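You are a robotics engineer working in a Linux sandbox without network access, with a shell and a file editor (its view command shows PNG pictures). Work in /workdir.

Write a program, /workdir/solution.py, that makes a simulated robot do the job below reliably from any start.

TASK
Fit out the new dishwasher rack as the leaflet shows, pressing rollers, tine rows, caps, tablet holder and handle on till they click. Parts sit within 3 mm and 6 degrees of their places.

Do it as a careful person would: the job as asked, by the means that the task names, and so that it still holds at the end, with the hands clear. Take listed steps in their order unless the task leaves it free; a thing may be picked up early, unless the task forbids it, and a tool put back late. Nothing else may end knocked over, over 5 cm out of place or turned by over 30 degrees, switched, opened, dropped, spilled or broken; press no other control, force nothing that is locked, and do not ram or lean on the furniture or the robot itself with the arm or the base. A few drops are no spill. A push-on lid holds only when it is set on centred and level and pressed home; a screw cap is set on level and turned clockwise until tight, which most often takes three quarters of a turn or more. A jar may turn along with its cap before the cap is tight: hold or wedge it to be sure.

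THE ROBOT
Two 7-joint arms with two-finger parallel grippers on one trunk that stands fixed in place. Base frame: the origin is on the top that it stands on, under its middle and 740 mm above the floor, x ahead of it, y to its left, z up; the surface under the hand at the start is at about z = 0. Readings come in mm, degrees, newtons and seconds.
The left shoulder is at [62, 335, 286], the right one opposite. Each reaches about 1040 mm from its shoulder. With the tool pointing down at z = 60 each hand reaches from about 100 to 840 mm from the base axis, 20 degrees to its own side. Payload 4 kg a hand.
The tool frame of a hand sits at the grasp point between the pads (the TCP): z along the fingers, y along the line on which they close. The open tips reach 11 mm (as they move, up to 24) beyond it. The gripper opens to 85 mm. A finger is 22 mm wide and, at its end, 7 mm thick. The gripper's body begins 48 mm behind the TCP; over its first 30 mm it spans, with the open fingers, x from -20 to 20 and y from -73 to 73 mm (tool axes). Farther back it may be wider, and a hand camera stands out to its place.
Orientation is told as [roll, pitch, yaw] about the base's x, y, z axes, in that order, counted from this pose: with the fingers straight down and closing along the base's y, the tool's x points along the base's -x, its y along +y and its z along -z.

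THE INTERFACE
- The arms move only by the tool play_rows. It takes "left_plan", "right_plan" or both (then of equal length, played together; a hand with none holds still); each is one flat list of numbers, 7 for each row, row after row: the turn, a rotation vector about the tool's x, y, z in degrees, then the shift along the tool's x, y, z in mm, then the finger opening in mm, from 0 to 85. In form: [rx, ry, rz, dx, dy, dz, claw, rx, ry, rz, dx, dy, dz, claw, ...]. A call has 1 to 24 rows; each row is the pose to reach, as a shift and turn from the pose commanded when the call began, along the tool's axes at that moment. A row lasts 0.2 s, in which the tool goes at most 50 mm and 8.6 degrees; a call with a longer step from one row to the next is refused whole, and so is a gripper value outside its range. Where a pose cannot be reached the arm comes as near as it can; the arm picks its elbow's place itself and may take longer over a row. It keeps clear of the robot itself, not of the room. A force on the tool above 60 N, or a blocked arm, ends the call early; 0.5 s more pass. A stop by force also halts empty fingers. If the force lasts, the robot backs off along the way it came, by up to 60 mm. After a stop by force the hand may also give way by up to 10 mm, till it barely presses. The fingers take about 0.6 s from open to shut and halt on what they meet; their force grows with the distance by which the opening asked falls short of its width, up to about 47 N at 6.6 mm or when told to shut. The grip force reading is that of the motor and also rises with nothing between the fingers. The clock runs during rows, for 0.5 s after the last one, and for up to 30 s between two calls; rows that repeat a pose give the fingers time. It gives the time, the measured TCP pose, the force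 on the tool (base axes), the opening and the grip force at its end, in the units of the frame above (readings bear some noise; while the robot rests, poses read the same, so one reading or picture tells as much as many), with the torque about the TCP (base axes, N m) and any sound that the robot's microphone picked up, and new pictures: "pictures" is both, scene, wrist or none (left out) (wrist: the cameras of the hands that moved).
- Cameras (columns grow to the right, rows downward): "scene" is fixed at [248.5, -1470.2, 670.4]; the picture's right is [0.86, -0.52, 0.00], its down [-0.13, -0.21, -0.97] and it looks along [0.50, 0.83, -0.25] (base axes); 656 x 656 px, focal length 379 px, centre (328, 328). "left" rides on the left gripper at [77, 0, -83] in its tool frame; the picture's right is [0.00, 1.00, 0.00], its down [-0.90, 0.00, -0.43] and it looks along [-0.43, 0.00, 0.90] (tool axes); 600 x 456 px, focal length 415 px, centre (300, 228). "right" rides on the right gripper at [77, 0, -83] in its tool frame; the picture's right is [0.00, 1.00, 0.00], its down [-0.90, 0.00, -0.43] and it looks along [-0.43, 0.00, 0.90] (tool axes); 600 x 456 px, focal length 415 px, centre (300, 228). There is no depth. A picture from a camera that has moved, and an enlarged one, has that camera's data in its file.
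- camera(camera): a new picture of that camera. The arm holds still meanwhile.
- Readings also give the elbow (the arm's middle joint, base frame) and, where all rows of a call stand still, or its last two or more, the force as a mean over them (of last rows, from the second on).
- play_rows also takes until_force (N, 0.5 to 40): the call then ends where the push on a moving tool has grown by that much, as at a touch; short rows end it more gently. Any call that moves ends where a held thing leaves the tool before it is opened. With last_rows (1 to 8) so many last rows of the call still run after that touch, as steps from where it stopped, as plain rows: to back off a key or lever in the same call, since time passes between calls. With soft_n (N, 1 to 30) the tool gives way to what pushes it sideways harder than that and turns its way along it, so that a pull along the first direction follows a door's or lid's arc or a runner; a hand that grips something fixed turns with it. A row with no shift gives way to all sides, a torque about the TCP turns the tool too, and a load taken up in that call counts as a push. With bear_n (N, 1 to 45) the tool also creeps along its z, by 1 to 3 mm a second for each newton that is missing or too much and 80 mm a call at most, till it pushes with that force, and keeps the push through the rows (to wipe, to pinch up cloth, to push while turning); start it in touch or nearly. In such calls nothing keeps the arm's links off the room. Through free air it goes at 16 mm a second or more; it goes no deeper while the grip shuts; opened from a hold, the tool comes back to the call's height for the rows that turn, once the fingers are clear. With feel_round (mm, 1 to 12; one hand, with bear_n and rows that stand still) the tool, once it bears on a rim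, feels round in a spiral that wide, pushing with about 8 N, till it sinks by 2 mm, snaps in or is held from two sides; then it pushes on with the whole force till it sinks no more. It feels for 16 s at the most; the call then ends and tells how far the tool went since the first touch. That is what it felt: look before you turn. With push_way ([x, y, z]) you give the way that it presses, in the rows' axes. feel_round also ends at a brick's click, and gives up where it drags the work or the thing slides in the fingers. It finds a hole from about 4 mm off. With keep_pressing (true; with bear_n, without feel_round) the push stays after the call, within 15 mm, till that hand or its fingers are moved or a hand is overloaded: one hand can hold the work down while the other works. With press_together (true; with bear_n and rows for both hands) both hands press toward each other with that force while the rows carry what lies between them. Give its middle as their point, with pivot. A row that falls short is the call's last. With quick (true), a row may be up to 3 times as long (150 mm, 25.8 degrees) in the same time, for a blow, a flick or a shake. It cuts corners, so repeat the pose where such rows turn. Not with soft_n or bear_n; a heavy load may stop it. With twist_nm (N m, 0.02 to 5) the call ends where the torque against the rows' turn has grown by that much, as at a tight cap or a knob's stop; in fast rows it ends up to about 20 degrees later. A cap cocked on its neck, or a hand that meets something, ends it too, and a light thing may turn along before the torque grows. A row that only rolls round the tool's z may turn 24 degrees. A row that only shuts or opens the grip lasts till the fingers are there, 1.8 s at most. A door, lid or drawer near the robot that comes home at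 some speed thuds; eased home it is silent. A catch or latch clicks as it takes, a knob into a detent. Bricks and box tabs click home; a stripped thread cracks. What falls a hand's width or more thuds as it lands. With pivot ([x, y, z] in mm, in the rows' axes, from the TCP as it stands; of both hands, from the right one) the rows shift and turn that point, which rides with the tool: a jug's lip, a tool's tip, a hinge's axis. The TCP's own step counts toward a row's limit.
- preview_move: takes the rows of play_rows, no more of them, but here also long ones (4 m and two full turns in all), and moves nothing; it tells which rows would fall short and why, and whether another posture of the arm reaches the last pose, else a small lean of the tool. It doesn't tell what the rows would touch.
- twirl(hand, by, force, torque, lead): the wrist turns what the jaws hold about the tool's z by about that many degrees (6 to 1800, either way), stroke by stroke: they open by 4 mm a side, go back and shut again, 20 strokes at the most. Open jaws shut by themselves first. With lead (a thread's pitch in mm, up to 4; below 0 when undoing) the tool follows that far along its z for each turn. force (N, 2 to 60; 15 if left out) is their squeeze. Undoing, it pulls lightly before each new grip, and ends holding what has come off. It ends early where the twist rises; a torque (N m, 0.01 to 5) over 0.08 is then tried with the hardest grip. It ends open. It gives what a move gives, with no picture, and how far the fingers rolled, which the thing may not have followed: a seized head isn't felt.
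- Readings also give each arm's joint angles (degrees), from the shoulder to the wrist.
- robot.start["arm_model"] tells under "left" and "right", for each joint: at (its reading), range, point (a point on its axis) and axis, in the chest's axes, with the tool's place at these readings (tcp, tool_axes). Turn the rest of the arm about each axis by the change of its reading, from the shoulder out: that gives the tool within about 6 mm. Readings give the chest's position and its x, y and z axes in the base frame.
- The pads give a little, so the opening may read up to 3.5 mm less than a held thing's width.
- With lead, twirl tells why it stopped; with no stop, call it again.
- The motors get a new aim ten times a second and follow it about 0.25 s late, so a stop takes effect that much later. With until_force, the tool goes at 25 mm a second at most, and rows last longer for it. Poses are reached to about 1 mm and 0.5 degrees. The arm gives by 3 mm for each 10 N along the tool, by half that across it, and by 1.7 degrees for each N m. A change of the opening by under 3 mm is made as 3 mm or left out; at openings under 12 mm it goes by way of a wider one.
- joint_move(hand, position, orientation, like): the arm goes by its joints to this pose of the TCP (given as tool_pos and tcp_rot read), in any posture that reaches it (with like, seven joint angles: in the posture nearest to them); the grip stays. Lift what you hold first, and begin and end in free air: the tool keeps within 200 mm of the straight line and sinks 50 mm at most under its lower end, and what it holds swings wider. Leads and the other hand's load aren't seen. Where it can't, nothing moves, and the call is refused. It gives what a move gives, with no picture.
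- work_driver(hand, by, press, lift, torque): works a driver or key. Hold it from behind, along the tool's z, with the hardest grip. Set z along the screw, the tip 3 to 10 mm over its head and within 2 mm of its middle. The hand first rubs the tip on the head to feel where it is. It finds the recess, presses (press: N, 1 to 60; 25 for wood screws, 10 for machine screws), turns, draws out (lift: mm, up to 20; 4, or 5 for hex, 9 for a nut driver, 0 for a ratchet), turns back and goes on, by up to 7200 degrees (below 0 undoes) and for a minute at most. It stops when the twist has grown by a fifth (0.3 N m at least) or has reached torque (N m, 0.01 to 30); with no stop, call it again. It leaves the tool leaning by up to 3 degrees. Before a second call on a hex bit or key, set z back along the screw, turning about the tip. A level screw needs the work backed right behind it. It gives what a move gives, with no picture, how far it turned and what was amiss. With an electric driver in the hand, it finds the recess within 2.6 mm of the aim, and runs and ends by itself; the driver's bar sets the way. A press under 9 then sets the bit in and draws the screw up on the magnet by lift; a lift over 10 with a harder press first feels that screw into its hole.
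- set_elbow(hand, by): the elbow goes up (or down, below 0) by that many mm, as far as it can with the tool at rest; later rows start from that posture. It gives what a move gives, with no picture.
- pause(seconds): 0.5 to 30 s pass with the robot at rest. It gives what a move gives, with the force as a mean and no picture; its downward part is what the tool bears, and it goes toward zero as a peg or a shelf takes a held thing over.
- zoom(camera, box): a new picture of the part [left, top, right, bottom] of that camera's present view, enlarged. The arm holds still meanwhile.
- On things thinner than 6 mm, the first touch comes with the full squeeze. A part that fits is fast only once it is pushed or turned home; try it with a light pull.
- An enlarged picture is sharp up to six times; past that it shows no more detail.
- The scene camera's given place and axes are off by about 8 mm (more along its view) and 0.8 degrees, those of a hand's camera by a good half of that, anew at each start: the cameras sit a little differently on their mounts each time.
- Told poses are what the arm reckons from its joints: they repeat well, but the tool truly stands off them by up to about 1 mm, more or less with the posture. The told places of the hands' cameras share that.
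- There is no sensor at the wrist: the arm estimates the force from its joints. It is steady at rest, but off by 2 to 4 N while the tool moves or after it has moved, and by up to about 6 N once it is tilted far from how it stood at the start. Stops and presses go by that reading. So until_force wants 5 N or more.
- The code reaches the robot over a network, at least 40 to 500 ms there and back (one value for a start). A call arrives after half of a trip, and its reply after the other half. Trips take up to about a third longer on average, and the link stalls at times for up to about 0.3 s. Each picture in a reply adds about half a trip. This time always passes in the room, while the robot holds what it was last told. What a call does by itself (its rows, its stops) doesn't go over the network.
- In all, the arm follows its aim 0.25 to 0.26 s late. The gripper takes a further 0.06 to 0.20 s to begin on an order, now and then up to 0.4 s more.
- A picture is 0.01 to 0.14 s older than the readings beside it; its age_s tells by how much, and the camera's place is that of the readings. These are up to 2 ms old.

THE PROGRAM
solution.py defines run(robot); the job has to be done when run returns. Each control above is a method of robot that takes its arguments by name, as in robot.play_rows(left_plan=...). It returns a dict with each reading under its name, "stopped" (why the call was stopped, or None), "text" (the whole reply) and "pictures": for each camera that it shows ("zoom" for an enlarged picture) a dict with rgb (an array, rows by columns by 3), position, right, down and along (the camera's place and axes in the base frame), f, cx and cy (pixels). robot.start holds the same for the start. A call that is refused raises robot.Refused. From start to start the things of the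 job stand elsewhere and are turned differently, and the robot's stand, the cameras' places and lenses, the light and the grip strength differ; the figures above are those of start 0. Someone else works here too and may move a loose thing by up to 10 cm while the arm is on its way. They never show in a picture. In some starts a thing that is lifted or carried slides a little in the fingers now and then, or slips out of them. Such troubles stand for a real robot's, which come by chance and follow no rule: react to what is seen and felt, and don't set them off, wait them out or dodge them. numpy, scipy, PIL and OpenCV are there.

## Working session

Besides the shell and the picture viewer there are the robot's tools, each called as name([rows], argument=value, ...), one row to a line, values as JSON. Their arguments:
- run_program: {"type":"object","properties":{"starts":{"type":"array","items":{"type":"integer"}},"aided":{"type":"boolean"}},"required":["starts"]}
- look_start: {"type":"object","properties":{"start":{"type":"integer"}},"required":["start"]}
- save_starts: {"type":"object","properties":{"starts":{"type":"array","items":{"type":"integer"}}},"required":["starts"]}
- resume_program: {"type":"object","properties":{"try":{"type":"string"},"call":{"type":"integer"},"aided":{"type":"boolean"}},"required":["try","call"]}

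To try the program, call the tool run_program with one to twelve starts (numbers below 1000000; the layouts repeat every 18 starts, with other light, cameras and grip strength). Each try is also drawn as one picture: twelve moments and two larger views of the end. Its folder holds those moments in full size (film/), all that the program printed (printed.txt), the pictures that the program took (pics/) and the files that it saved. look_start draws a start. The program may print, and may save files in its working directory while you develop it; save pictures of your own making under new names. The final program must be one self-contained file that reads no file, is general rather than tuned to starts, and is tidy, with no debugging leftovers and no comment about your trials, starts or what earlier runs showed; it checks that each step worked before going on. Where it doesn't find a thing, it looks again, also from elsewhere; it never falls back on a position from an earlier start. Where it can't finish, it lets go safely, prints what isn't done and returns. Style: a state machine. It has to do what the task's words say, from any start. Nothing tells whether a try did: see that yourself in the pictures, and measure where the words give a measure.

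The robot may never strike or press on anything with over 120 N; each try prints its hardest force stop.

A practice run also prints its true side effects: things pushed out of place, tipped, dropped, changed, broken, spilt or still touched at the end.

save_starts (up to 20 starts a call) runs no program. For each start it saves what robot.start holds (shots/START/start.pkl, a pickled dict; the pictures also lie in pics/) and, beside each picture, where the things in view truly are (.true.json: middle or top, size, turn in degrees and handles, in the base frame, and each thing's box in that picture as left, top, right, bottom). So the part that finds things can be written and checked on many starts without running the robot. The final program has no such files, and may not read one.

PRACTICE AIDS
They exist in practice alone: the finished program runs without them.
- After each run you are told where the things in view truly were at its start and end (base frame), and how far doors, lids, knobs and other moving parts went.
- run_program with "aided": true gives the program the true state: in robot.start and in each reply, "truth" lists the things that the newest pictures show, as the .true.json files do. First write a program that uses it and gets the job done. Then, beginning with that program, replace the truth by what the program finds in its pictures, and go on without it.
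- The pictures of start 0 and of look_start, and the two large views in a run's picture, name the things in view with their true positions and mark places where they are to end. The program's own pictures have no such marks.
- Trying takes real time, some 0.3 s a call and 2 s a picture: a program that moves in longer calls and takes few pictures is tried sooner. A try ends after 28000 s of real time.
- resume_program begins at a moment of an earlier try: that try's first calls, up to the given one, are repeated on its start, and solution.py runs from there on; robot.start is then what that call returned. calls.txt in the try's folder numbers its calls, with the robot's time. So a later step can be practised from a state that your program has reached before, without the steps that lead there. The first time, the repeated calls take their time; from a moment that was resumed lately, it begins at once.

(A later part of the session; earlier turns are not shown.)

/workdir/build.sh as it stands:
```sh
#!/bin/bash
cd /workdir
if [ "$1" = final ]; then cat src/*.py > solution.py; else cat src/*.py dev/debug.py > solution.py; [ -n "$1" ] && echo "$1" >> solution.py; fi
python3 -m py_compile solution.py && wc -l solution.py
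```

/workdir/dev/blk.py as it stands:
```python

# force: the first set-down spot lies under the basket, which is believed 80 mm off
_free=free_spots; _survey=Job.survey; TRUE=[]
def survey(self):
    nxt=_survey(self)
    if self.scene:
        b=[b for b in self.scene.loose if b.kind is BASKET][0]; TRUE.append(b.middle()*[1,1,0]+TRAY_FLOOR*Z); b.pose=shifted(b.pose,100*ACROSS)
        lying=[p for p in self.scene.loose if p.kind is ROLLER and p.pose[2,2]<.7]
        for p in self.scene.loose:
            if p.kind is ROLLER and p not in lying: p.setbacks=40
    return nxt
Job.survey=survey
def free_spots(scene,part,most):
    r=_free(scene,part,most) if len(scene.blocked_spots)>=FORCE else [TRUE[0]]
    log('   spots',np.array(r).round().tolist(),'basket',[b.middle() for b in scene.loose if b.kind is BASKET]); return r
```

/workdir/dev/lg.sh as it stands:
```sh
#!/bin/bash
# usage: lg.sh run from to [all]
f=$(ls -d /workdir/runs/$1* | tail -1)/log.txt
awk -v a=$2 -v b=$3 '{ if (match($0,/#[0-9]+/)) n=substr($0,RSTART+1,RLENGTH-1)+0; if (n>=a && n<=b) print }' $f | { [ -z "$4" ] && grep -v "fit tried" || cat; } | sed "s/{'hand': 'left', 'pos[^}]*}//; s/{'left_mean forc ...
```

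run_program(starts=[154,147], aided=true)

```text
start 154: the program ran to its end; ended at 431 s after 171 calls; force stops 0; side effects: none; picture: runs/055_start154/film.png
truly, at the start (base frame, mm): wire rack frame middle [501.0, 337.0, 44.0], turned 49.0 degrees; cutlery holder middle [657.0, 528.0, 35.0], turned 46.0 degrees; cutlery divider middle [715.0, 589.0, 45.0], turned 46.0 degrees; tine row middle [371.0, -10.0, 30.0], turned 45.0 degrees; tine row middle [334.0, 26.0, 30.0], turned 45.0 degrees; tine row middle [298.0, 63.0, 30.0], turned 45.0 degrees; tine row middle [261.0, 100.0, 30.0], turned 45.0 degrees; rack handle middle [198.0, 127.0, 15.0], turned 45.0 degrees; roller clip middle [759.0, 411.0, 21.0], turned 46.0 degrees; roller clip middle [797.0, 451.0, 21.0], turned 46.0 degrees; roller clip middle [836.0, 490.0, 21.0], turned 46.0 degrees; roller clip middle [921.0, 595.0, 9.0], turned -102.0 degrees; prong cap middle [374.0, 141.0, 11.0], turned -139.0 degrees; prong cap middle [302.0, 196.0, 11.0], turned -101.0 degrees; prong cap middle [342.0, 154.0, 11.0], turned -31.0 degrees; prong cap middle [319.0, 240.0, 11.0], turned -154.0 degrees
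truly, at the end (base frame, mm): wire rack frame middle [501.0, 338.0, 44.0], turned 49.0 degrees; cutlery holder middle [657.0, 529.0, 35.0], turned 46.0 degrees; cutlery divider middle [715.0, 589.0, 45.0], turned 46.0 degrees; tine row middle [371.0, -10.0, 30.0], turned 45.0 degrees; tine row middle [334.0, 26.0, 30.0], turned 45.0 degrees; tine row middle [298.0, 63.0, 30.0], turned 45.0 degrees; tine row middle [261.0, 100.0, 30.0], turned 45.0 degrees; rack handle middle [198.0, 127.0, 15.0], turned 45.0 degrees; roller clip middle [759.0, 411.0, 21.0], turned 46.0 degrees; roller clip middle [449.0, 181.0, 19.0], turned -131.0 degrees; prong cap middle [374.0, 141.0, 11.0], turned -139.0 degrees; prong cap middle [342.0, 154.0, 11.0], turned -31.0 degrees; parts tray middle [311.0, 92.0, 6.0], turned 45.0 degrees; leaflet middle [290.0, 536.0, 133.0], turned 47.0 degrees
roller clip: the way was blocked
fitted a roller clip

start 147: the program ran to its end; ended at 1406 s after 570 calls; force stops 0; side effects: none; picture: runs/055_start147/film.png
truly, at the start (base frame, mm): wire rack frame middle [463.0, 385.0, 44.0], turned 45.0 degrees; cutlery holder middle [663.0, 529.0, 35.0], turned 45.0 degrees; cutlery divider middle [723.0, 588.0, 45.0], turned 45.0 degrees; tine row middle [371.0, -11.0, 30.0], turned 45.0 degrees; tine row middle [334.0, 26.0, 30.0], turned 45.0 degrees; tine row middle [298.0, 63.0, 30.0], turned 45.0 degrees; tine row middle [261.0, 100.0, 30.0], turned 45.0 degrees; rack handle middle [198.0, 168.0, 13.0], turned 55.0 degrees; roller clip middle [764.0, 410.0, 21.0], turned 45.0 degrees; roller clip middle [803.0, 449.0, 21.0], turned 45.0 degrees; roller clip middle [841.0, 488.0, 21.0], turned 45.0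 degrees; roller clip middle [800.0, 708.0, 9.0], turned -143.0 degrees; prong cap middle [451.0, 62.0, 11.0], turned -125.0 degrees; prong cap middle [445.0, 117.0, 11.0], turned -137.0 degrees; prong cap middle [342.0, 190.0, 11.0], turned 80.0 degrees; prong cap middle [281.0, 202.0, 11.0], turned 72.0 degrees
truly, at the end (base frame, mm): wire rack frame middle [463.0, 385.0, 44.0], turned 45.0 degrees; cutlery holder middle [663.0, 529.0, 35.0], turned 45.0 degrees; cutlery divider middle [723.0, 588.0, 45.0], turned 45.0 degrees; tine row middle [371.0, -11.0, 30.0], turned 45.0 degrees; tine row middle [334.0, 26.0, 30.0], turned 45.0 degrees; tine row middle [298.0, 63.0, 30.0], turned 45.0 degrees; tine row middle [261.0, 100.0, 30.0], turned 45.0 degrees; rack handle middle [198.0, 168.0, 13.0], turned 55.0 degrees; roller clip middle [764.0, 410.0, 21.0], turned 45.0 degrees; roller clip middle [803.0, 449.0, 21.0], turned 45.0 degrees; roller clip middle [841.0, 488.0, 21.0], turned 45.0 degrees; roller clip middle [427.0, 578.0, 9.0], turned 120.0 degrees; leaflet middle [240.0, 569.0, 133.0], turned 60.0 degrees; parts tray middle [757.0, 537.0, 6.0], turned 45.0 degrees
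roller clip: no way to take it was found
roller clip: no way to take it was found
roller clip: no way to take it was found
roller clip: no way to take it was found
roller clip: no way to take it was found
roller clip: no way to take it was found
roller clip: no way to take it was found
roller clip: no way to take it was found
roller clip: no way to take it was found
roller clip: no way to take it was found
roller clip: no way to take it was found
roller clip: no way to take it was found
roller clip: no way to take it was found
roller clip: no way to take it was found
roller clip: no way to take it was found
roller clip: no way to take it was found
roller clip: no way to take it was found
roller clip: no way to take it was found
roller clip: no way to take it was found
roller clip: no way to take it was found
roller clip: no way to take it was found
stopping: too many setbacks
not fitted: roller clip, roller clip, roller clip, roller clip, tine row, tine row, tine row, tine row, prong cap, prong cap, prong cap, prong cap, prong cap, prong cap, tablet holder, cutlery holder, cutlery divider, handle
```

```bash
cd /workdir && grep -E "^==|plan |spots|>>>" runs/055_start147/log.txt | head -50 | cut -c1-200; echo; grep -E "^==|plan |spots|>>>" runs/055_start154/log.txt | head -50 | cut -c1-200
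```

```text
== park  #0 t=0 cpu=0
== survey  #1 t=5 cpu=0
== choose  #23 t=65 cpu=25
== inspect  #23 t=65 cpu=25
== prepare  #32 t=105 cpu=28
   spots [[664.0, 528.0, 4.0]] basket [array([593. , 598.5,  35. ])]
>>> roller clip: no way to take it was found
== drag  #32 t=105 cpu=36
== look_round  #43 t=145 cpu=36
== choose  #48 t=153 cpu=38
== inspect  #48 t=153 cpu=38
== prepare  #60 t=178 cpu=41
   spots [[664.0, 528.0, 4.0]] basket [array([593. , 598.5,  35. ])]
>>> roller clip: no way to take it was found
== drag  #60 t=178 cpu=42
== look_round  #74 t=211 cpu=43
== choose  #79 t=220 cpu=45
== inspect  #79 t=220 cpu=45
== prepare  #89 t=243 cpu=48
   spots [[664.0, 528.0, 4.0]] basket [array([593. , 598.5,  35. ])]
>>> roller clip: no way to take it was found
== drag  #89 t=243 cpu=49
== look_round  #103 t=278 cpu=49
== choose  #108 t=287 cpu=51
== inspect  #108 t=287 cpu=51
== prepare  #118 t=309 cpu=54
   spots [[664.0, 528.0, 4.0]] basket [array([593. , 598.5,  35. ])]
>>> roller clip: no way to take it was found
== drag  #118 t=309 cpu=54
== look_round  #132 t=341 cpu=55
== choose  #137 t=350 cpu=56
== inspect  #137 t=350 cpu=56
== prepare  #145 t=370 cpu=59
   spots [[664.0, 528.0, 4.0]] basket [array([593. , 598.5,  35. ])]
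>>> roller clip: no way to take it was found
== drag  #145 t=370 cpu=60
== look_round  #156 t=396 cpu=60
== choose  #163 t=413 cpu=62
== inspect  #163 t=413 cpu=62
== prepare  #172 t=436 cpu=66
   spots [[664.0, 528.0, 4.0]] basket [array([593. , 598.5,  35. ])]
>>> roller clip: no way to take it was found
== drag  #172 t=436 cpu=66
== look_round  #183 t=463 cpu=66
== choose  #190 t=480 cpu=69
== inspect  #190 t=480 cpu=69
== prepare  #199 t=501 cpu=71
   spots [[664.0, 528.0, 4.0]] basket []
>>> roller clip: no way to take it was found
== drag  #199 t=501 cpu=72

== park  #0 t=0 cpu=0
== survey  #1 t=5 cpu=0
== choose  #24 t=64 cpu=27
== inspect  #24 t=64 cpu=27
== prepare  #33 t=109 cpu=30
   spots [[657.0, 528.0, 4.0]] basket [array([586.1, 598.5,  35.3])]
   plan r1:41.5 h3 44u/0>45u/0 g30,34 part-in-tool [-8.   0.  20.7] pick [890.2 591.9  29.4] place [665.8 498.   32.8]
== grasp  #33 t=109 cpu=42
== carry  #44 t=147 cpu=42
== back_off  #48 t=163 cpu=42
>>> roller clip: the way was blocked
== replan  #55 t=181 cpu=46
   spots [[250.0, -134.0, 0.0], [418.0, 94.0, 4.0], [670.0, 286.0, 0.0]] basket [array([657.1, 528.9,  33.6])]
== carry  #55 t=181 cpu=46
== set_down  #60 t=202 cpu=47
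== inspect  #66 t=212 cpu=47
== prepare  #75 t=232 cpu=51
   spots [[250.0, -134.0, 0.0], [418.0, 94.0, 4.0], [670.0, 286.0, 0.0]] basket [array([656.5, 530.2,  34. ])]
   plan r0:16.2 h1 22d/0>67u/0 g76,76 part-in-tool [-5.  -0.  15.6] pick [665.4 289.9  21.5] place [669.6 273.2  22.5]
== grasp  #75 t=232 cpu=59
== carry  #87 t=267 cpu=59
== set_down  #92 t=279 cpu=59
== inspect  #98 t=291 cpu=59
== prepare  #108 t=312 cpu=63
   spots [[250.0, -134.0, 0.0], [418.0, 94.0, 4.0], [670.0, 286.0, 0.0]] basket [array([656.5, 530.2,  34. ])]
   plan S2.2 h1 30u/0>29u/0 g74,76 part-in-tool [ 0.   0.  12.6] pick [669.1 278.3  22.6] place [444.1 175.7  26. ]
== grasp  #108 t=312 cpu=65
== carry  #119 t=336 cpu=65
== align  #124 t=345 cpu=65
== press_on  #126 t=348 cpu=65
== judge  #136 t=364 cpu=65
== release  #137 t=364 cpu=65
== verify  #141 t=370 cpu=65
== tamp  #152 t=398 cpu=66
== count  #171 t=431 cpu=67
>>> fitted a roller clip
```

```bash
cd /workdir && ./build.sh && cat dev/blk.py >> solution.py && echo "STOP=17; FORCE=99; MOST_SETBACKS=0" >> solution.py
```

```text
2454 solution.py
```

run_program(starts=[154], aided=true)

```text
start 154: the program ran to its end; ended at 181 s after 58 calls; force stops 0; side effects: none; picture: runs/056_start154/film.png
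truly, at the start (base frame, mm): wire rack frame middle [501.0, 337.0, 44.0], turned 49.0 degrees; cutlery holder middle [657.0, 528.0, 35.0], turned 46.0 degrees; cutlery divider middle [715.0, 589.0, 45.0], turned 46.0 degrees; tine row middle [371.0, -10.0, 30.0], turned 45.0 degrees; tine row middle [334.0, 26.0, 30.0], turned 45.0 degrees; tine row middle [298.0, 63.0, 30.0], turned 45.0 degrees; tine row middle [261.0, 100.0, 30.0], turned 45.0 degrees; rack handle middle [198.0, 127.0, 15.0], turned 45.0 degrees; roller clip middle [759.0, 411.0, 21.0], turned 46.0 degrees; roller clip middle [797.0, 451.0, 21.0], turned 46.0 degrees; roller clip middle [836.0, 490.0, 21.0], turned 46.0 degrees; roller clip middle [921.0, 595.0, 9.0], turned -102.0 degrees; prong cap middle [374.0, 141.0, 11.0], turned -139.0 degrees; prong cap middle [302.0, 196.0, 11.0], turned -101.0 degrees; prong cap middle [342.0, 154.0, 11.0], turned -31.0 degrees; prong cap middle [319.0, 240.0, 11.0], turned -154.0 degrees
truly, at the end (base frame, mm): wire rack frame middle [501.0, 337.0, 44.0], turned 49.0 degrees; cutlery holder middle [657.0, 528.0, 35.0], turned 45.0 degrees; cutlery divider middle [715.0, 589.0, 45.0], turned 46.0 degrees; tine row middle [371.0, -10.0, 30.0], turned 45.0 degrees; tine row middle [334.0, 26.0, 30.0], turned 45.0 degrees; tine row middle [298.0, 63.0, 30.0], turned 45.0 degrees; tine row middle [261.0, 100.0, 30.0], turned 45.0 degrees; rack handle middle [198.0, 127.0, 15.0], turned 45.0 degrees; roller clip middle [759.0, 411.0, 21.0], turned 46.0 degrees; roller clip middle [657.0, 528.0, 74.0], turned 149.0 degrees; tablet holder middle [860.0, 533.0, 18.0], turned 33.0 degrees; parts tray middle [750.0, 538.0, 6.0], turned 46.0 degrees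; leaflet middle [290.0, 536.0, 133.0], turned 47.0 degrees
roller clip: the way was blocked
stopping: too many setbacks
not fitted: roller clip, roller clip, roller clip, roller clip, tine row, tine row, tine row, tine row, prong cap, prong cap, prong cap, prong cap, prong cap, prong cap, tablet holder, cutlery holder, cutlery divider, handle
```

```bash
cd /workdir && dev/lg.sh 056_start154 44 100
```

```text
 #44 play u15 n=4 p[889.5 591.9 44.2] F[-0.1 -0.1 -1. ] w23.5/36 
== carry #44 t=147 cpu=41
 #45 play n=4 p[889.4 592.1 149.3] F[-1. -2.2 0.6] w23.5/36 
 #46 join n=0 p[788.6 517.3 178.6] F[ 0.3 -1.1 -1.3] w23.5/36 
 #47 join n=0 p[666.2 498.4 156.9] F[ 0.7 -1.5 -3. ] w23.5/36 
 #48 play u7 n=19 p[666.4 498.1 93.1] F[-0.9 -1.1 -2.1] w23.5/36 TOUCH row 16
== back_off #48 t=163 cpu=41
 #49 play n=4 p[666. 498.2 123.2] F[-1.1 -0.9 -2.1] w23.5/36 
>>> roller clip: the way was blocked
>>> stopping: too many setbacks
== give_up #49 t=164 cpu=41
 #50 play n=3 p[666.1 497.9 142.8] F[-0.2 -0.8 -2.1] w23.5/36 
 spots [[657.0, 528.0, 4.0]] basket [array([586. , 598.6, 35.1])]
 #51 join n=0 p[657.7 497.2 130.1] F[ 0. -1. -2.1] w23.5/36 
 #52 play u7 n=15 p[658.5 497.1 96.2] F[-1.9 -1.5 -0.6] w23.5/36 TOUCH row 10
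== let_go #52 t=171 cpu=42
 #53 play u7 n=21 p[658.7 497.1 96.2] F[-1.7 -1.3 -1.3] w23.5/37 TOUCH row 3
 #54 play n=1 p[657.6 496.9 95.9] F[-1.7 -1.4 -1.8] w34.4/0 
 #55 play n=5 p[657.8 496.7 120.9] F[-0.5 -2.7 -3.4] w34.4/0 
 #56 play n=3 p[657.7 496.5 155.7] F[-0.1 -3.1 -2.3] w34.4/0 
 #57 play n=1 p[657.3 496.7 155.8] F[-0.3 -3. -3.1] w85.3/0 
== finish #57 t=179 cpu=42
>>> not fitted: roller clip, roller clip, roller clip, roller clip, tine row, tine row, tine row, tine row, prong cap, prong cap, prong cap, prong cap, prong cap, prong cap, tablet holder, c
 #58 play n=5 p[657.2 496.6 250.3] F[-0.4 -2.1 -1.9] w85.3/0 
```

```bash
cd /workdir && ./build.sh final && grep -n -i "truth\|debug\|open(\|pickle\|imwrite\|FORCE=\|trial" solution.py; awk 'length>135' solution.py | wc -l; awk '{ if (length>m) m=length } END {print m}' solution.py; cp solution.py dev/final_057.py
```

```text
2328 solution.py
1430:        self.shift(-depth * Z, step=step, until_force=TOUCH)
1816:    def creep(self, *targets, step=5.0, force=TOUCH):
1818:        return self.move(*targets, step=step, until_force=force)
2079:        self.hand.creep(shifted(self.hand.tool, shift - 0.7 * Z), force=12.0)
2113:        hand.creep(shifted(hand.tool, 15 * Z), force=15.0)
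2210:                and hand.creep(tool(upright, drawn, -4), step=3.0, force=12.0)):
0
134
```

run_program(starts=[159,160,161,162,163,164,165,166,167,168,169,170], aided=false)

```text
start 159: the program ran to its end; ended at 2372 s after 1273 calls; force stops 0; side effects: none; picture: runs/057_start159/film.png
truly, at the start (base frame, mm): wire rack frame middle [465.0, 382.0, 44.0], turned 52.0 degrees; cutlery holder middle [663.0, 529.0, 35.0], turned 45.0 degrees; cutlery divider middle [723.0, 588.0, 45.0], turned 45.0 degrees; tine row middle [371.0, -11.0, 30.0], turned 45.0 degrees; tine row middle [334.0, 26.0, 30.0], turned 45.0 degrees; tine row middle [298.0, 63.0, 30.0], turned 45.0 degrees; tine row middle [261.0, 100.0, 30.0], turned 45.0 degrees; rack handle middle [118.0, 202.0, 9.0], turned 150.0 degrees; roller clip middle [764.0, 410.0, 21.0], turned 45.0 degrees; roller clip middle [803.0, 449.0, 21.0], turned 45.0 degrees; roller clip middle [841.0, 488.0, 21.0], turned 45.0 degrees; roller clip middle [842.0, 686.0, 9.0], turned -144.0 degrees; prong cap middle [373.0, 185.0, 11.0], turned -136.0 degrees; prong cap middle [422.0, 12.0, 11.0], turned -172.0 degrees; prong cap middle [351.0, 159.0, 11.0], turned -42.0 degrees; prong cap middle [409.0, 123.0, 11.0], turned -151.0 degrees
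truly, at the end (base frame, mm): wire rack frame middle [467.0, 376.0, 44.0], turned 52.0 degrees; cutlery holder middle [494.0, 471.0, 41.0], turned -128.0 degrees; cutlery divider middle [495.0, 472.0, 55.0], turned 56.0 degrees; tine row middle [386.0, 382.0, 36.0], turned -128.0 degrees; tine row middle [421.0, 355.0, 36.0], turned 52.0 degrees; tine row middle [456.0, 328.0, 36.0], turned 52.0 degrees; tine row middle [490.0, 301.0, 36.0], turned 52.0 degrees; rack handle middle [549.0, 313.0, 63.0], turned -128.0 degrees; roller clip middle [425.0, 216.0, 19.0], turned 52.0 degrees; roller clip middle [321.0, 297.0, 19.0], turned -127.0 degrees; roller clip middle [611.0, 457.0, 19.0], turned -130.0 degrees; roller clip middle [506.0, 538.0, 19.0], turned 52.0 degrees; prong cap middle [350.0, 398.0, 87.0], turned 20.0 degrees; prong cap middle [412.0, 478.0, 87.0], turned -22.0 degrees; prong cap middle [309.0, 344.0, 87.0], turned -36.0 degrees; prong cap middle [371.0, 425.0, 87.0], turned 37.0 degrees
roller clip: it did not go on its seat
fitted a roller clip
fitted a roller clip
fitted a roller clip
fitted a roller clip
fitted a tine row
fitted a tine row
fitted a tine row
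fitted a tine row
fitted a prong cap
fitted a prong cap
fitted a prong cap
fitted a prong cap
fitted a prong cap
fitted a prong cap
fitted a tablet holder
cutlery holder: it did not go on its seat
fitted a cutlery holder
cutlery divider: it did not go on its seat
cutlery divider: it slid in the fingers
fitted a cutlery divider
fitted a handle
the rack is fitted out

start 160: the program ran to its end; ended at 2980 s after 1352 calls; force stops 0; side effects: none; picture: runs/057_start160/film.png
truly, at the start (base frame, mm): wire rack frame middle [494.0, 360.0, 44.0], turned -134.0 degrees; cutlery holder middle [663.0, 529.0, 35.0], turned 45.0 degrees; cutlery divider middle [723.0, 588.0, 45.0], turned 45.0 degrees; tine row middle [371.0, -11.0, 30.0], turned 45.0 degrees; tine row middle [334.0, 26.0, 30.0], turned 45.0 degrees; tine row middle [298.0, 63.0, 30.0], turned 45.0 degrees; tine row middle [261.0, 100.0, 30.0], turned 45.0 degrees; rack handle middle [146.0, 204.0, 9.0], turned 12.0 degrees; roller clip middle [764.0, 410.0, 21.0], turned 45.0 degrees; roller clip middle [803.0, 449.0, 21.0], turned 45.0 degrees; roller clip middle [841.0, 488.0, 21.0], turned 45.0 degrees; roller clip middle [827.0, 690.0, 9.0], turned -146.0 degrees; prong cap middle [427.0, 83.0, 11.0], turned 108.0 degrees; prong cap middle [324.0, 230.0, 11.0], turned -101.0 degrees; prong cap middle [298.0, 186.0, 11.0], turned 118.0 degrees; prong cap middle [385.0, 208.0, 7.0], turned 128.0 degrees
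truly, at the end (base frame, mm): wire rack frame middle [492.0, 360.0, 44.0], turned -134.0 degrees; cutlery holder middle [456.0, 268.0, 41.0], turned -134.0 degrees; cutlery divider middle [457.0, 267.0, 55.0], turned 46.0 degrees; tine row middle [573.0, 345.0, 36.0], turned 46.0 degrees; tine row middle [541.0, 375.0, 36.0], turned -134.0 degrees; tine row middle [509.0, 406.0, 36.0], turned -134.0 degrees; tine row middle [478.0, 436.0, 36.0], turned -134.0 degrees; rack handle middle [418.0, 431.0, 63.0], turned 46.0 degrees; roller clip middle [552.0, 513.0, 19.0], turned -134.0 degrees; roller clip middle [647.0, 422.0, 19.0], turned -134.0 degrees; roller clip middle [341.0, 295.0, 19.0], turned -134.0 degrees; roller clip middle [436.0, 203.0, 19.0], turned -134.0 degrees; prong cap middle [535.0, 251.0, 87.0], turned -150.0 degrees; prong cap middle [630.0, 349.0, 88.0], turned -172.0 degrees; prong cap middle [583.0, 300.0, 87.0], turned 163.0 degrees; prong cap middle [606.0, 325.0, 87.0], turned 153.0 degrees
fitted a roller clip
fitted a roller clip
fitted a roller clip
fitted a roller clip
fitted a tine row
fitted a tine row
fitted a tine row
fitted a tine row
fitted a prong cap
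prong cap: the fingers did not close on it
prong cap: it is not where it was seen
fitted a prong cap
fitted a prong cap
fitted a prong cap
fitted a prong cap
fitted a prong cap
fitted a tablet holder
fitted a cutlery holder
fitted a cutlery divider
fitted a handle
the rack is fitted out

start 161: the program ran to its end; ended at 2654 s after 1358 calls; force stops 0; side effects: none; picture: runs/057_start161/film.png
truly, at the start (base frame, mm): wire rack frame middle [512.0, 335.0, 44.0], turned 124.0 degrees; cutlery holder middle [630.0, 536.0, 35.0], turned 43.0 degrees; cutlery divider middle [692.0, 593.0, 45.0], turned 43.0 degrees; tine row middle [371.0, -11.0, 30.0], turned 45.0 degrees; tine row middle [334.0, 26.0, 30.0], turned 45.0 degrees; tine row middle [294.0, 46.0, 12.0], turned -136.0 degrees; tine row middle [261.0, 100.0, 30.0], turned 45.0 degrees; rack handle middle [198.0, 127.0, 15.0], turned 45.0 degrees; roller clip middle [727.0, 414.0, 21.0], turned 43.0 degrees; roller clip middle [767.0, 452.0, 21.0], turned 43.0 degrees; roller clip middle [807.0, 489.0, 21.0], turned 43.0 degrees; roller clip middle [766.0, 757.0, 9.0], turned 7.0 degrees; prong cap middle [338.0, 254.0, 7.0], turned 128.0 degrees; prong cap middle [327.0, 190.0, 11.0], turned -170.0 degrees; prong cap middle [291.0, 175.0, 11.0], turned 18.0 degrees; prong cap middle [421.0, 88.0, 11.0], turned 118.0 degrees
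truly, at the end (base frame, mm): wire rack frame middle [511.0, 337.0, 44.0], turned 124.0 degrees; cutlery holder middle [429.0, 392.0, 41.0], turned -56.0 degrees; cutlery divider middle [428.0, 392.0, 55.0], turned 124.0 degrees; tine row middle [517.0, 287.0, 36.0], turned 124.0 degrees; tine row middle [553.0, 311.0, 36.0], turned 124.0 degrees; tine row middle [480.0, 262.0, 36.0], turned -56.0 degrees; tine row middle [589.0, 336.0, 36.0], turned 124.0 degrees; rack handle middle [596.0, 395.0, 63.0], turned 124.0 degrees; roller clip middle [650.0, 248.0, 19.0], turned 124.0 degrees; roller clip middle [540.0, 173.0, 19.0], turned 125.0 degrees; roller clip middle [479.0, 499.0, 19.0], turned -56.0 degrees; roller clip middle [370.0, 425.0, 19.0], turned 124.0 degrees; prong cap middle [435.0, 261.0, 87.0], turned 19.0 degrees; prong cap middle [416.0, 289.0, 88.0], turned 34.0 degrees; prong cap middle [473.0, 205.0, 87.0], turned 63.0 degrees; prong cap middle [454.0, 233.0, 87.0], turned 65.0 degrees
fitted a roller clip
fitted a roller clip
roller clip: it has moved
roller clip: it is not where it was seen
fitted a roller clip
fitted a roller clip
fitted a tine row
fitted a tine row
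fitted a tine row
fitted a tine row
fitted a prong cap
fitted a prong cap
fitted a prong cap
fitted a prong cap
fitted a prong cap
fitted a prong cap
fitted a tablet holder
fitted a cutlery holder
fitted a cutlery divider
fitted a handle
the rack is fitted out

start 162: the program ran to its end; ended at 2842 s after 1331 calls; force stops 0; side effects: none; picture: runs/057_start162/film.png
truly, at the start (base frame, mm): wire rack frame middle [461.0, 394.0, 44.0], turned 46.0 degrees; cutlery holder middle [663.0, 529.0, 35.0], turned 45.0 degrees; cutlery divider middle [722.0, 589.0, 45.0], turned 45.0 degrees; tine row middle [371.0, -10.0, 30.0], turned 45.0 degrees; tine row middle [334.0, 26.0, 30.0], turned 45.0 degrees; tine row middle [298.0, 63.0, 30.0], turned 45.0 degrees; tine row middle [260.0, 126.0, 12.0], turned -124.0 degrees; rack handle middle [167.0, 130.0, 13.0], turned -143.0 degrees; roller clip middle [764.0, 410.0, 21.0], turned 45.0 degrees; roller clip middle [802.0, 449.0, 21.0], turned 45.0 degrees; roller clip middle [841.0, 488.0, 21.0], turned 45.0 degrees; roller clip middle [945.0, 568.0, 9.0], turned -127.0 degrees; prong cap middle [435.0, 118.0, 11.0], turned 173.0 degrees; prong cap middle [298.0, 260.0, 11.0], turned -29.0 degrees; prong cap middle [447.0, 68.0, 11.0], turned -172.0 degrees; prong cap middle [522.0, 96.0, 7.0], turned -4.0 degrees
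truly, at the end (base frame, mm): wire rack frame middle [459.0, 392.0, 44.0], turned 46.0 degrees; cutlery holder middle [497.0, 484.0, 41.0], turned 46.0 degrees; cutlery divider middle [497.0, 486.0, 55.0], turned 46.0 degrees; tine row middle [410.0, 377.0, 36.0], turned 46.0 degrees; tine row middle [442.0, 346.0, 36.0], turned 46.0 degrees; tine row middle [473.0, 315.0, 36.0], turned 46.0 degrees; tine row middle [379.0, 408.0, 36.0], turned -134.0 degrees; rack handle middle [533.0, 320.0, 63.0], turned 46.0 degrees; roller clip middle [304.0, 331.0, 19.0], turned -133.0 degrees; roller clip middle [611.0, 456.0, 19.0], turned 45.0 degrees; roller clip middle [517.0, 549.0, 19.0], turned 45.0 degrees; prong cap middle [369.0, 452.0, 87.0], turned -29.0 degrees; prong cap middle [298.0, 379.0, 87.0], turned -30.0 degrees; prong cap middle [393.0, 477.0, 87.0], turned -44.0 degrees; prong cap middle [417.0, 501.0, 87.0], turned -44.0 degrees; prong cap middle [322.0, 404.0, 87.0], turned -33.0 degrees
fitted a roller clip
fitted a roller clip
roller clip: it is not where it was seen
fitted a roller clip
fitted a roller clip
fitted a tine row
fitted a tine row
fitted a tine row
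fitted a tine row
fitted a prong cap
fitted a prong cap
fitted a prong cap
fitted a prong cap
fitted a prong cap
fitted a prong cap
fitted a tablet holder
fitted a cutlery holder
fitted a cutlery divider
fitted a handle
the rack is fitted out

start 163: the program ran to its end; ended at 2769 s after 1397 calls; force stops 0; side effects: none; picture: runs/057_start163/film.png
truly, at the start (base frame, mm): wire rack frame middle [493.0, 372.0, 44.0], turned 45.0 degrees; cutlery holder middle [663.0, 529.0, 35.0], turned 45.0 degrees; cutlery divider middle [723.0, 588.0, 45.0], turned 45.0 degrees; tine row middle [371.0, -11.0, 30.0], turned 45.0 degrees; tine row middle [334.0, 26.0, 30.0], turned 45.0 degrees; tine row middle [298.0, 63.0, 30.0], turned 45.0 degrees; tine row middle [273.0, 97.0, 12.0], turned -142.0 degrees; rack handle middle [122.0, 189.0, 9.0], turned 59.0 degrees; roller clip middle [764.0, 410.0, 21.0], turned 45.0 degrees; roller clip middle [803.0, 449.0, 21.0], turned 45.0 degrees; roller clip middle [841.0, 488.0, 21.0], turned 45.0 degrees; roller clip middle [962.0, 540.0, 9.0], turned 46.0 degrees; prong cap middle [443.0, 117.0, 11.0], turned 162.0 degrees; prong cap middle [350.0, 241.0, 7.0], turned 29.0 degrees; prong cap middle [420.0, 84.0, 11.0], turned -109.0 degrees; prong cap middle [295.0, 258.0, 11.0], turned 127.0 degrees
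truly, at the end (base frame, mm): wire rack frame middle [491.0, 372.0, 44.0], turned 45.0 degrees; cutlery holder middle [530.0, 464.0, 41.0], turned 45.0 degrees; cutlery divider middle [530.0, 465.0, 55.0], turned 45.0 degrees; tine row middle [442.0, 357.0, 36.0], turned 45.0 degrees; tine row middle [474.0, 326.0, 36.0], turned 45.0 degrees; tine row middle [505.0, 295.0, 36.0], turned 45.0 degrees; tine row middle [411.0, 388.0, 36.0], turned -135.0 degrees; rack handle middle [564.0, 300.0, 63.0], turned 45.0 degrees; roller clip middle [430.0, 219.0, 19.0], turned 48.0 degrees; roller clip middle [336.0, 312.0, 19.0], turned -135.0 degrees; roller clip middle [644.0, 435.0, 19.0], turned -135.0 degrees; roller clip middle [550.0, 528.0, 19.0], turned 45.0 degrees; prong cap middle [426.0, 457.0, 87.0], turned 12.0 degrees; prong cap middle [450.0, 481.0, 87.0], turned 30.0 degrees; prong cap middle [402.0, 432.0, 87.0], turned 59.0 degrees; tablet holder middle [599.0, 395.0, 24.0], turned 169.0 degrees
fitted a roller clip
fitted a roller clip
roller clip: it slid in the fingers
fitted a roller clip
fitted a roller clip
fitted a tine row
fitted a tine row
fitted a tine row
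tine row: it slipped out
fitted a tine row
fitted a prong cap
fitted a prong cap
fitted a prong cap
fitted a prong cap
fitted a prong cap
fitted a prong cap
fitted a tablet holder
fitted a cutlery holder
fitted a cutlery divider
fitted a handle
the rack is fitted out

start 164: the program ran to its end; ended at 2837 s after 1532 calls; force stops 0; side effects: none; picture: runs/057_start164/film.png
truly, at the start (base frame, mm): wire rack frame middle [485.0, 359.0, 44.0], turned 44.0 degrees; cutlery holder middle [663.0, 529.0, 35.0], turned 45.0 degrees; cutlery divider middle [722.0, 589.0, 45.0], turned 45.0 degrees; tine row middle [364.0, -16.0, 30.0], turned 42.0 degrees; tine row middle [329.0, 23.0, 30.0], turned 42.0 degrees; tine row middle [295.0, 62.0, 30.0], turned 42.0 degrees; tine row middle [260.0, 100.0, 30.0], turned 42.0 degrees; rack handle middle [199.0, 131.0, 15.0], turned 42.0 degrees; roller clip middle [764.0, 410.0, 21.0], turned 45.0 degrees; roller clip middle [802.0, 449.0, 21.0], turned 45.0 degrees; roller clip middle [841.0, 488.0, 21.0], turned 45.0 degrees; roller clip middle [925.0, 597.0, 9.0], turned -96.0 degrees; prong cap middle [446.0, 64.0, 14.0], turned 42.0 degrees; prong cap middle [445.0, 106.0, 11.0], turned -60.0 degrees; prong cap middle [409.0, 147.0, 11.0], turned -63.0 degrees; prong cap middle [366.0, 151.0, 11.0], turned -99.0 degrees
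truly, at the end (base frame, mm): wire rack frame middle [484.0, 359.0, 44.0], turned 45.0 degrees; cutlery holder middle [524.0, 451.0, 41.0], turned 45.0 degrees; cutlery divider middle [524.0, 452.0, 55.0], turned 45.0 degrees; tine row middle [404.0, 376.0, 36.0], turned -135.0 degrees; tine row middle [435.0, 345.0, 36.0], turned 45.0 degrees; tine row middle [466.0, 313.0, 36.0], turned 45.0 degrees; tine row middle [497.0, 282.0, 36.0], turned 45.0 degrees; rack handle middle [556.0, 286.0, 63.0], turned 45.0 degrees; roller clip middle [637.0, 421.0, 19.0], turned -135.0 degrees; roller clip middle [544.0, 514.0, 19.0], turned 45.0 degrees; prong cap middle [444.0, 468.0, 87.0], turned 43.0 degrees; prong cap middle [419.0, 444.0, 87.0], turned -76.0 degrees; prong cap middle [395.0, 420.0, 87.0], turned -61.0 degrees; tablet holder middle [592.0, 381.0, 24.0], turned -36.0 degrees; leaflet middle [299.0, 556.0, 133.0], turned 46.0 degrees; parts tray middle [756.0, 538.0, 6.0], turned 45.0 degrees
fitted a roller clip
fitted a roller clip
fitted a roller clip
roller clip: it has moved
roller clip: it is not where it was seen
fitted a roller clip
fitted a tine row
fitted a tine row
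fitted a tine row
fitted a tine row
fitted a prong cap
fitted a prong cap
fitted a prong cap
fitted a prong cap
fitted a prong cap
fitted a prong cap
tablet holder: it is not home
tablet holder: it is not home
tablet holder: it is not where it was seen
fitted a tablet holder
fitted a cutlery holder
fitted a cutlery divider
fitted a handle
the rack is fitted out

start 165: the program ran to its end; ended at 2699 s after 1261 calls; force stops 0; side effects: none; picture: runs/057_start165/film.png
truly, at the start (base frame, mm): wire rack frame middle [463.0, 385.0, 44.0], turned 45.0 degrees; cutlery holder middle [663.0, 529.0, 35.0], turned 45.0 degrees; cutlery divider middle [722.0, 589.0, 45.0], turned 45.0 degrees; tine row middle [371.0, -10.0, 30.0], turned 45.0 degrees; tine row middle [334.0, 26.0, 30.0], turned 45.0 degrees; tine row middle [298.0, 63.0, 30.0], turned 45.0 degrees; tine row middle [261.0, 100.0, 30.0], turned 45.0 degrees; rack handle middle [198.0, 168.0, 13.0], turned 55.0 degrees; roller clip middle [764.0, 410.0, 21.0], turned 45.0 degrees; roller clip middle [802.0, 449.0, 21.0], turned 45.0 degrees; roller clip middle [841.0, 488.0, 21.0], turned 45.0 degrees; roller clip middle [800.0, 708.0, 9.0], turned -143.0 degrees; prong cap middle [451.0, 62.0, 11.0], turned -125.0 degrees; prong cap middle [445.0, 117.0, 11.0], turned -137.0 degrees; prong cap middle [342.0, 190.0, 11.0], turned 80.0 degrees; prong cap middle [281.0, 202.0, 11.0], turned 72.0 degrees
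truly, at the end (base frame, mm): wire rack frame middle [533.0, 319.0, 44.0], turned 45.0 degrees; cutlery holder middle [572.0, 412.0, 41.0], turned 45.0 degrees; cutlery divider middle [571.0, 413.0, 55.0], turned 46.0 degrees; tine row middle [453.0, 336.0, 36.0], turned -135.0 degrees; tine row middle [484.0, 304.0, 36.0], turned 45.0 degrees; tine row middle [515.0, 273.0, 36.0], turned 45.0 degrees; tine row middle [546.0, 242.0, 36.0], turned 45.0 degrees; rack handle middle [606.0, 246.0, 63.0], turned -135.0 degrees; roller clip middle [471.0, 167.0, 19.0], turned 45.0 degrees; roller clip middle [377.0, 260.0, 19.0], turned 45.0 degrees; roller clip middle [686.0, 381.0, 19.0], turned 45.0 degrees; roller clip middle [593.0, 475.0, 19.0], turned -135.0 degrees; prong cap middle [492.0, 428.0, 87.0], turned 149.0 degrees; prong cap middle [468.0, 404.0, 87.0], turned 134.0 degrees; prong cap middle [420.0, 356.0, 87.0], turned 44.0 degrees; prong cap middle [396.0, 332.0, 87.0], turned 46.0 degrees
roller clip: the rack was not where it had been
fitted a roller clip
fitted a roller clip
fitted a roller clip
fitted a roller clip
fitted a tine row
fitted a tine row
fitted a tine row
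fitted a tine row
fitted a prong cap
fitted a prong cap
fitted a prong cap
fitted a prong cap
fitted a prong cap
fitted a prong cap
fitted a tablet holder
fitted a cutlery holder
fitted a cutlery divider
fitted a handle
the rack is fitted out

start 166: the program ran to its end; ended at 3917 s after 1811 calls; force stops 0; side effects: none; picture: runs/057_start166/film.png
truly, at the start (base frame, mm): wire rack frame middle [517.0, 381.0, 44.0], turned 126.0 degrees; cutlery holder middle [667.0, 516.0, 35.0], turned 45.0 degrees; cutlery divider middle [726.0, 576.0, 45.0], turned 45.0 degrees; tine row middle [371.0, -10.0, 30.0], turned 45.0 degrees; tine row middle [334.0, 26.0, 30.0], turned 45.0 degrees; tine row middle [298.0, 63.0, 30.0], turned 45.0 degrees; tine row middle [237.0, 124.0, 12.0], turned 108.0 degrees; rack handle middle [339.0, 293.0, 9.0], turned -43.0 degrees; roller clip middle [767.0, 397.0, 21.0], turned 45.0 degrees; roller clip middle [806.0, 436.0, 21.0], turned 45.0 degrees; roller clip middle [845.0, 475.0, 21.0], turned 45.0 degrees; roller clip middle [884.0, 514.0, 21.0], turned 45.0 degrees; prong cap middle [467.0, 95.0, 11.0], turned -48.0 degrees; prong cap middle [318.0, 185.0, 11.0], turned -108.0 degrees; prong cap middle [482.0, 72.0, 11.0], turned -144.0 degrees; prong cap middle [415.0, 140.0, 11.0], turned -11.0 degrees
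truly, at the end (base frame, mm): wire rack frame middle [518.0, 377.0, 44.0], turned 127.0 degrees; cutlery holder middle [433.0, 428.0, 41.0], turned -53.0 degrees; cutlery divider middle [433.0, 427.0, 55.0], turned 126.0 degrees; tine row middle [525.0, 327.0, 36.0], turned 127.0 degrees; tine row middle [561.0, 353.0, 36.0], turned 127.0 degrees; tine row middle [596.0, 380.0, 36.0], turned 127.0 degrees; tine row middle [490.0, 301.0, 36.0], turned 127.0 degrees; rack handle middle [600.0, 439.0, 63.0], turned 127.0 degrees; roller clip middle [660.0, 294.0, 19.0], turned 127.0 degrees; roller clip middle [554.0, 215.0, 19.0], turned 127.0 degrees; roller clip middle [478.0, 537.0, 19.0], turned -53.0 degrees; roller clip middle [372.0, 458.0, 19.0], turned -55.0 degrees; prong cap middle [424.0, 325.0, 87.0], turned -158.0 degrees; prong cap middle [506.0, 216.0, 87.0], turned -83.0 degrees; prong cap middle [404.0, 352.0, 87.0], turned 157.0 degrees; prong cap middle [465.0, 271.0, 87.0], turned 157.0 degrees
fitted a roller clip
fitted a roller clip
fitted a roller clip
fitted a roller clip
fitted a tine row
fitted a tine row
fitted a tine row
tine row: it has moved
fitted a tine row
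fitted a prong cap
fitted a prong cap
prong cap: it is not home
fitted a prong cap
fitted a prong cap
fitted a prong cap
fitted a prong cap
fitted a tablet holder
cutlery holder: it has moved
cutlery holder: it has moved
cutlery holder: it has moved
cutlery holder: it has moved
cutlery holder: it has moved
fitted a cutlery holder
cutlery divider: it has moved
cutlery divider: it has moved
cutlery divider: it has moved
cutlery divider: it has moved
cutlery divider: it has moved
cutlery divider: it has moved
cutlery divider: it has moved
cutlery divider: it has moved
cutlery divider: it has moved
cutlery divider: it has moved
cutlery divider: it has moved
cutlery divider: it has moved
cutlery divider: it has moved
cutlery divider: it has moved
cutlery divider: it has moved
cutlery divider: it has moved
cutlery divider: it has moved
cutlery divider: it has moved
cutlery divider: it has moved
cutlery divider: it has moved
fitted a cutlery divider
fitted a handle
the rack is fitted out

start 167: the program ran to its end; ended at 2756 s after 1437 calls; force stops 1, the hardest at 60 N; side effects: none; picture: runs/057_start167/film.png
truly, at the start (base frame, mm): wire rack frame middle [499.0, 370.0, 44.0], turned -60.0 degrees; cutlery holder middle [650.0, 544.0, 35.0], turned 43.0 degrees; cutlery divider middle [711.0, 602.0, 45.0], turned 43.0 degrees; tine row middle [371.0, -10.0, 30.0], turned 45.0 degrees; tine row middle [334.0, 26.0, 30.0], turned 45.0 degrees; tine row middle [298.0, 63.0, 30.0], turned 45.0 degrees; tine row middle [230.0, 134.0, 13.0], turned 170.0 degrees; rack handle middle [143.0, 198.0, 9.0], turned -133.0 degrees; roller clip middle [747.0, 422.0, 21.0], turned 43.0 degrees; roller clip middle [787.0, 460.0, 21.0], turned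 43.0 degrees; roller clip middle [827.0, 498.0, 21.0], turned 43.0 degrees; roller clip middle [896.0, 538.0, 13.0], turned -150.0 degrees; prong cap middle [385.0, 180.0, 11.0], turned 134.0 degrees; prong cap middle [474.0, 134.0, 7.0], turned -41.0 degrees; prong cap middle [424.0, 79.0, 11.0], turned -17.0 degrees; prong cap middle [312.0, 219.0, 11.0], turned 50.0 degrees
truly, at the end (base frame, mm): wire rack frame middle [498.0, 374.0, 44.0], turned -59.0 degrees; cutlery holder middle [578.0, 316.0, 41.0], turned -59.0 degrees; cutlery divider middle [580.0, 315.0, 55.0], turned -59.0 degrees; tine row middle [495.0, 425.0, 36.0], turned -59.0 degrees; tine row middle [457.0, 402.0, 36.0], turned -59.0 degrees; tine row middle [420.0, 379.0, 36.0], turned -59.0 degrees; tine row middle [533.0, 447.0, 36.0], turned 121.0 degrees; rack handle middle [410.0, 321.0, 63.0], turned -59.0 degrees; roller clip middle [364.0, 471.0, 19.0], turned -61.0 degrees; roller clip middle [477.0, 539.0, 19.0], turned -58.0 degrees; roller clip middle [522.0, 211.0, 19.0], turned 121.0 degrees; roller clip middle [635.0, 279.0, 19.0], turned -59.0 degrees; prong cap middle [578.0, 446.0, 87.0], turned -130.0 degrees; prong cap middle [613.0, 388.0, 87.0], turned -89.0 degrees; prong cap middle [596.0, 417.0, 87.0], turned -119.0 degrees; prong cap middle [561.0, 475.0, 87.0], turned -148.0 degrees
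fitted a roller clip
fitted a roller clip
fitted a roller clip
roller clip: no way to take it was found
fitted a roller clip
fitted a tine row
fitted a tine row
fitted a tine row
fitted a tine row
fitted a prong cap
prong cap: no way to take it was found
fitted a prong cap
fitted a prong cap
fitted a prong cap
fitted a prong cap
fitted a prong cap
fitted a tablet holder
fitted a cutlery holder
fitted a cutlery divider
fitted a handle
the rack is fitted out

start 168: the program ran to its end; ended at 2761 s after 1353 calls; force stops 0; side effects: none; picture: runs/057_start168/film.png
truly, at the start (base frame, mm): wire rack frame middle [483.0, 328.0, 44.0], turned 123.0 degrees; cutlery holder middle [640.0, 540.0, 35.0], turned 46.0 degrees; cutlery divider middle [699.0, 600.0, 45.0], turned 46.0 degrees; tine row middle [365.0, 1.0, 30.0], turned 46.0 degrees; tine row middle [328.0, 37.0, 30.0], turned 46.0 degrees; tine row middle [290.0, 73.0, 30.0], turned 46.0 degrees; tine row middle [252.0, 109.0, 30.0], turned 46.0 degrees; rack handle middle [133.0, 210.0, 9.0], turned 6.0 degrees; roller clip middle [741.0, 422.0, 21.0], turned 46.0 degrees; roller clip middle [780.0, 462.0, 21.0], turned 46.0 degrees; roller clip middle [819.0, 501.0, 21.0], turned 46.0 degrees; roller clip middle [790.0, 586.0, 13.0], turned -60.0 degrees; prong cap middle [381.0, 172.0, 11.0], turned -96.0 degrees; prong cap middle [437.0, 65.0, 11.0], turned -19.0 degrees; prong cap middle [406.0, 108.0, 11.0], turned 28.0 degrees; prong cap middle [354.0, 161.0, 11.0], turned -1.0 degrees
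truly, at the end (base frame, mm): wire rack frame middle [481.0, 330.0, 44.0], turned 123.0 degrees; cutlery holder middle [400.0, 385.0, 41.0], turned -57.0 degrees; cutlery divider middle [400.0, 384.0, 55.0], turned 123.0 degrees; tine row middle [449.0, 255.0, 36.0], turned -57.0 degrees; tine row middle [486.0, 279.0, 36.0], turned 123.0 degrees; tine row middle [523.0, 303.0, 36.0], turned 123.0 degrees; tine row middle [559.0, 327.0, 36.0], turned 123.0 degrees; rack handle middle [567.0, 386.0, 63.0], turned 123.0 degrees; roller clip middle [618.0, 238.0, 19.0], turned 123.0 degrees; roller clip middle [508.0, 165.0, 19.0], turned 123.0 degrees; roller clip middle [452.0, 492.0, 19.0], turned -57.0 degrees; roller clip middle [341.0, 420.0, 19.0], turned 125.0 degrees; prong cap middle [404.0, 255.0, 88.0], turned 62.0 degrees; prong cap middle [366.0, 312.0, 87.0], turned 69.0 degrees; prong cap middle [385.0, 283.0, 87.0], turned 33.0 degrees; prong cap middle [441.0, 198.0, 87.0], turned 33.0 degrees
fitted a roller clip
fitted a roller clip
fitted a roller clip
fitted a roller clip
fitted a tine row
fitted a tine row
fitted a tine row
fitted a tine row
prong cap: it lies otherwise than it seemed
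fitted a prong cap
fitted a prong cap
fitted a prong cap
fitted a prong cap
fitted a prong cap
fitted a prong cap
fitted a tablet holder
fitted a cutlery holder
fitted a cutlery divider
fitted a handle
the rack is fitted out

start 169: the program ran to its end; ended at 2366 s after 1293 calls; force stops 0; side effects: none; picture: runs/057_start169/film.png
truly, at the start (base frame, mm): wire rack frame middle [459.0, 400.0, 44.0], turned 41.0 degrees; cutlery holder middle [663.0, 529.0, 35.0], turned 45.0 degrees; cutlery divider middle [722.0, 589.0, 45.0], turned 45.0 degrees; tine row middle [371.0, -10.0, 30.0], turned 45.0 degrees; tine row middle [334.0, 26.0, 30.0], turned 45.0 degrees; tine row middle [298.0, 63.0, 30.0], turned 45.0 degrees; tine row middle [261.0, 100.0, 30.0], turned 45.0 degrees; rack handle middle [198.0, 127.0, 15.0], turned 45.0 degrees; roller clip middle [764.0, 410.0, 21.0], turned 45.0 degrees; roller clip middle [802.0, 449.0, 21.0], turned 45.0 degrees; roller clip middle [841.0, 488.0, 21.0], turned 45.0 degrees; roller clip middle [965.0, 544.0, 9.0], turned 60.0 degrees; prong cap middle [460.0, 95.0, 11.0], turned 168.0 degrees; prong cap middle [423.0, 134.0, 11.0], turned -93.0 degrees; prong cap middle [272.0, 173.0, 11.0], turned -123.0 degrees; prong cap middle [297.0, 298.0, 7.0], turned 46.0 degrees
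truly, at the end (base frame, mm): wire rack frame middle [458.0, 398.0, 44.0], turned 42.0 degrees; cutlery holder middle [502.0, 487.0, 41.0], turned 41.0 degrees; cutlery divider middle [503.0, 489.0, 55.0], turned 41.0 degrees; tine row middle [379.0, 419.0, 36.0], turned -138.0 degrees; tine row middle [408.0, 386.0, 36.0], turned -138.0 degrees; tine row middle [438.0, 353.0, 36.0], turned -138.0 degrees; tine row middle [467.0, 320.0, 36.0], turned 42.0 degrees; rack handle middle [526.0, 321.0, 63.0], turned 42.0 degrees; roller clip middle [387.0, 249.0, 19.0], turned 42.0 degrees; roller clip middle [299.0, 348.0, 19.0], turned -138.0 degrees; roller clip middle [614.0, 451.0, 19.0], turned -139.0 degrees; roller clip middle [526.0, 550.0, 19.0], turned 41.0 degrees; prong cap middle [398.0, 487.0, 87.0], turned -66.0 degrees; prong cap middle [373.0, 464.0, 87.0], turned -64.0 degrees; prong cap middle [347.0, 442.0, 87.0], turned -64.0 degrees; prong cap middle [322.0, 419.0, 87.0], turned 40.0 degrees
roller clip: it did not go on its seat
fitted a roller clip
fitted a roller clip
fitted a roller clip
fitted a roller clip
fitted a tine row
fitted a tine row
fitted a tine row
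fitted a tine row
fitted a prong cap
fitted a prong cap
fitted a prong cap
fitted a prong cap
fitted a prong cap
fitted a prong cap
fitted a tablet holder
fitted a cutlery holder
fitted a cutlery divider
fitted a handle
the rack is fitted out

start 170: the program ran to its end; ended at 2518 s after 1394 calls; force stops 0; side effects: none; picture: runs/057_start170/film.png
truly, at the start (base frame, mm): wire rack frame middle [528.0, 311.0, 44.0], turned 124.0 degrees; cutlery holder middle [630.0, 514.0, 35.0], turned 49.0 degrees; cutlery divider middle [685.0, 577.0, 45.0], turned 49.0 degrees; tine row middle [366.0, 1.0, 30.0], turned 49.0 degrees; tine row middle [327.0, 35.0, 30.0], turned 49.0 degrees; tine row middle [287.0, 69.0, 30.0], turned 49.0 degrees; tine row middle [248.0, 103.0, 30.0], turned 49.0 degrees; rack handle middle [224.0, 138.0, 13.0], turned -119.0 degrees; roller clip middle [738.0, 402.0, 21.0], turned 49.0 degrees; roller clip middle [774.0, 444.0, 21.0], turned 49.0 degrees; roller clip middle [810.0, 485.0, 21.0], turned 49.0 degrees; roller clip middle [804.0, 708.0, 9.0], turned -109.0 degrees; prong cap middle [455.0, 108.0, 11.0], turned 151.0 degrees; prong cap middle [277.0, 189.0, 11.0], turned -106.0 degrees; prong cap middle [373.0, 175.0, 11.0], turned 7.0 degrees; prong cap middle [290.0, 232.0, 11.0], turned -61.0 degrees
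truly, at the end (base frame, mm): wire rack frame middle [529.0, 310.0, 44.0], turned 124.0 degrees; cutlery holder middle [447.0, 365.0, 41.0], turned -56.0 degrees; cutlery divider middle [446.0, 365.0, 55.0], turned 124.0 degrees; tine row middle [497.0, 235.0, 36.0], turned -56.0 degrees; tine row middle [534.0, 259.0, 36.0], turned 124.0 degrees; tine row middle [570.0, 284.0, 36.0], turned 124.0 degrees; tine row middle [607.0, 309.0, 36.0], turned 124.0 degrees; rack handle middle [614.0, 368.0, 63.0], turned 124.0 degrees; roller clip middle [667.0, 220.0, 19.0], turned -56.0 degrees; roller clip middle [557.0, 146.0, 19.0], turned 124.0 degrees; roller clip middle [496.0, 472.0, 19.0], turned -56.0 degrees; roller clip middle [387.0, 398.0, 19.0], turned 124.0 degrees; prong cap middle [414.0, 290.0, 87.0], turned 65.0 degrees; prong cap middle [452.0, 234.0, 87.0], turned 47.0 degrees; prong cap middle [433.0, 262.0, 87.0], turned 93.0 degrees; prong cap middle [471.0, 206.0, 87.0], turned 123.0 degrees
roller clip: it has moved
roller clip: it is not where it was seen
fitted a roller clip
fitted a roller clip
fitted a roller clip
fitted a roller clip
fitted a tine row
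fitted a tine row
fitted a tine row
fitted a tine row
fitted a prong cap
prong cap: no way to take it was found
fitted a prong cap
fitted a prong cap
fitted a prong cap
fitted a prong cap
fitted a prong cap
fitted a tablet holder
fitted a cutlery holder
fitted a cutlery divider
fitted a handle
the rack is fitted out
```

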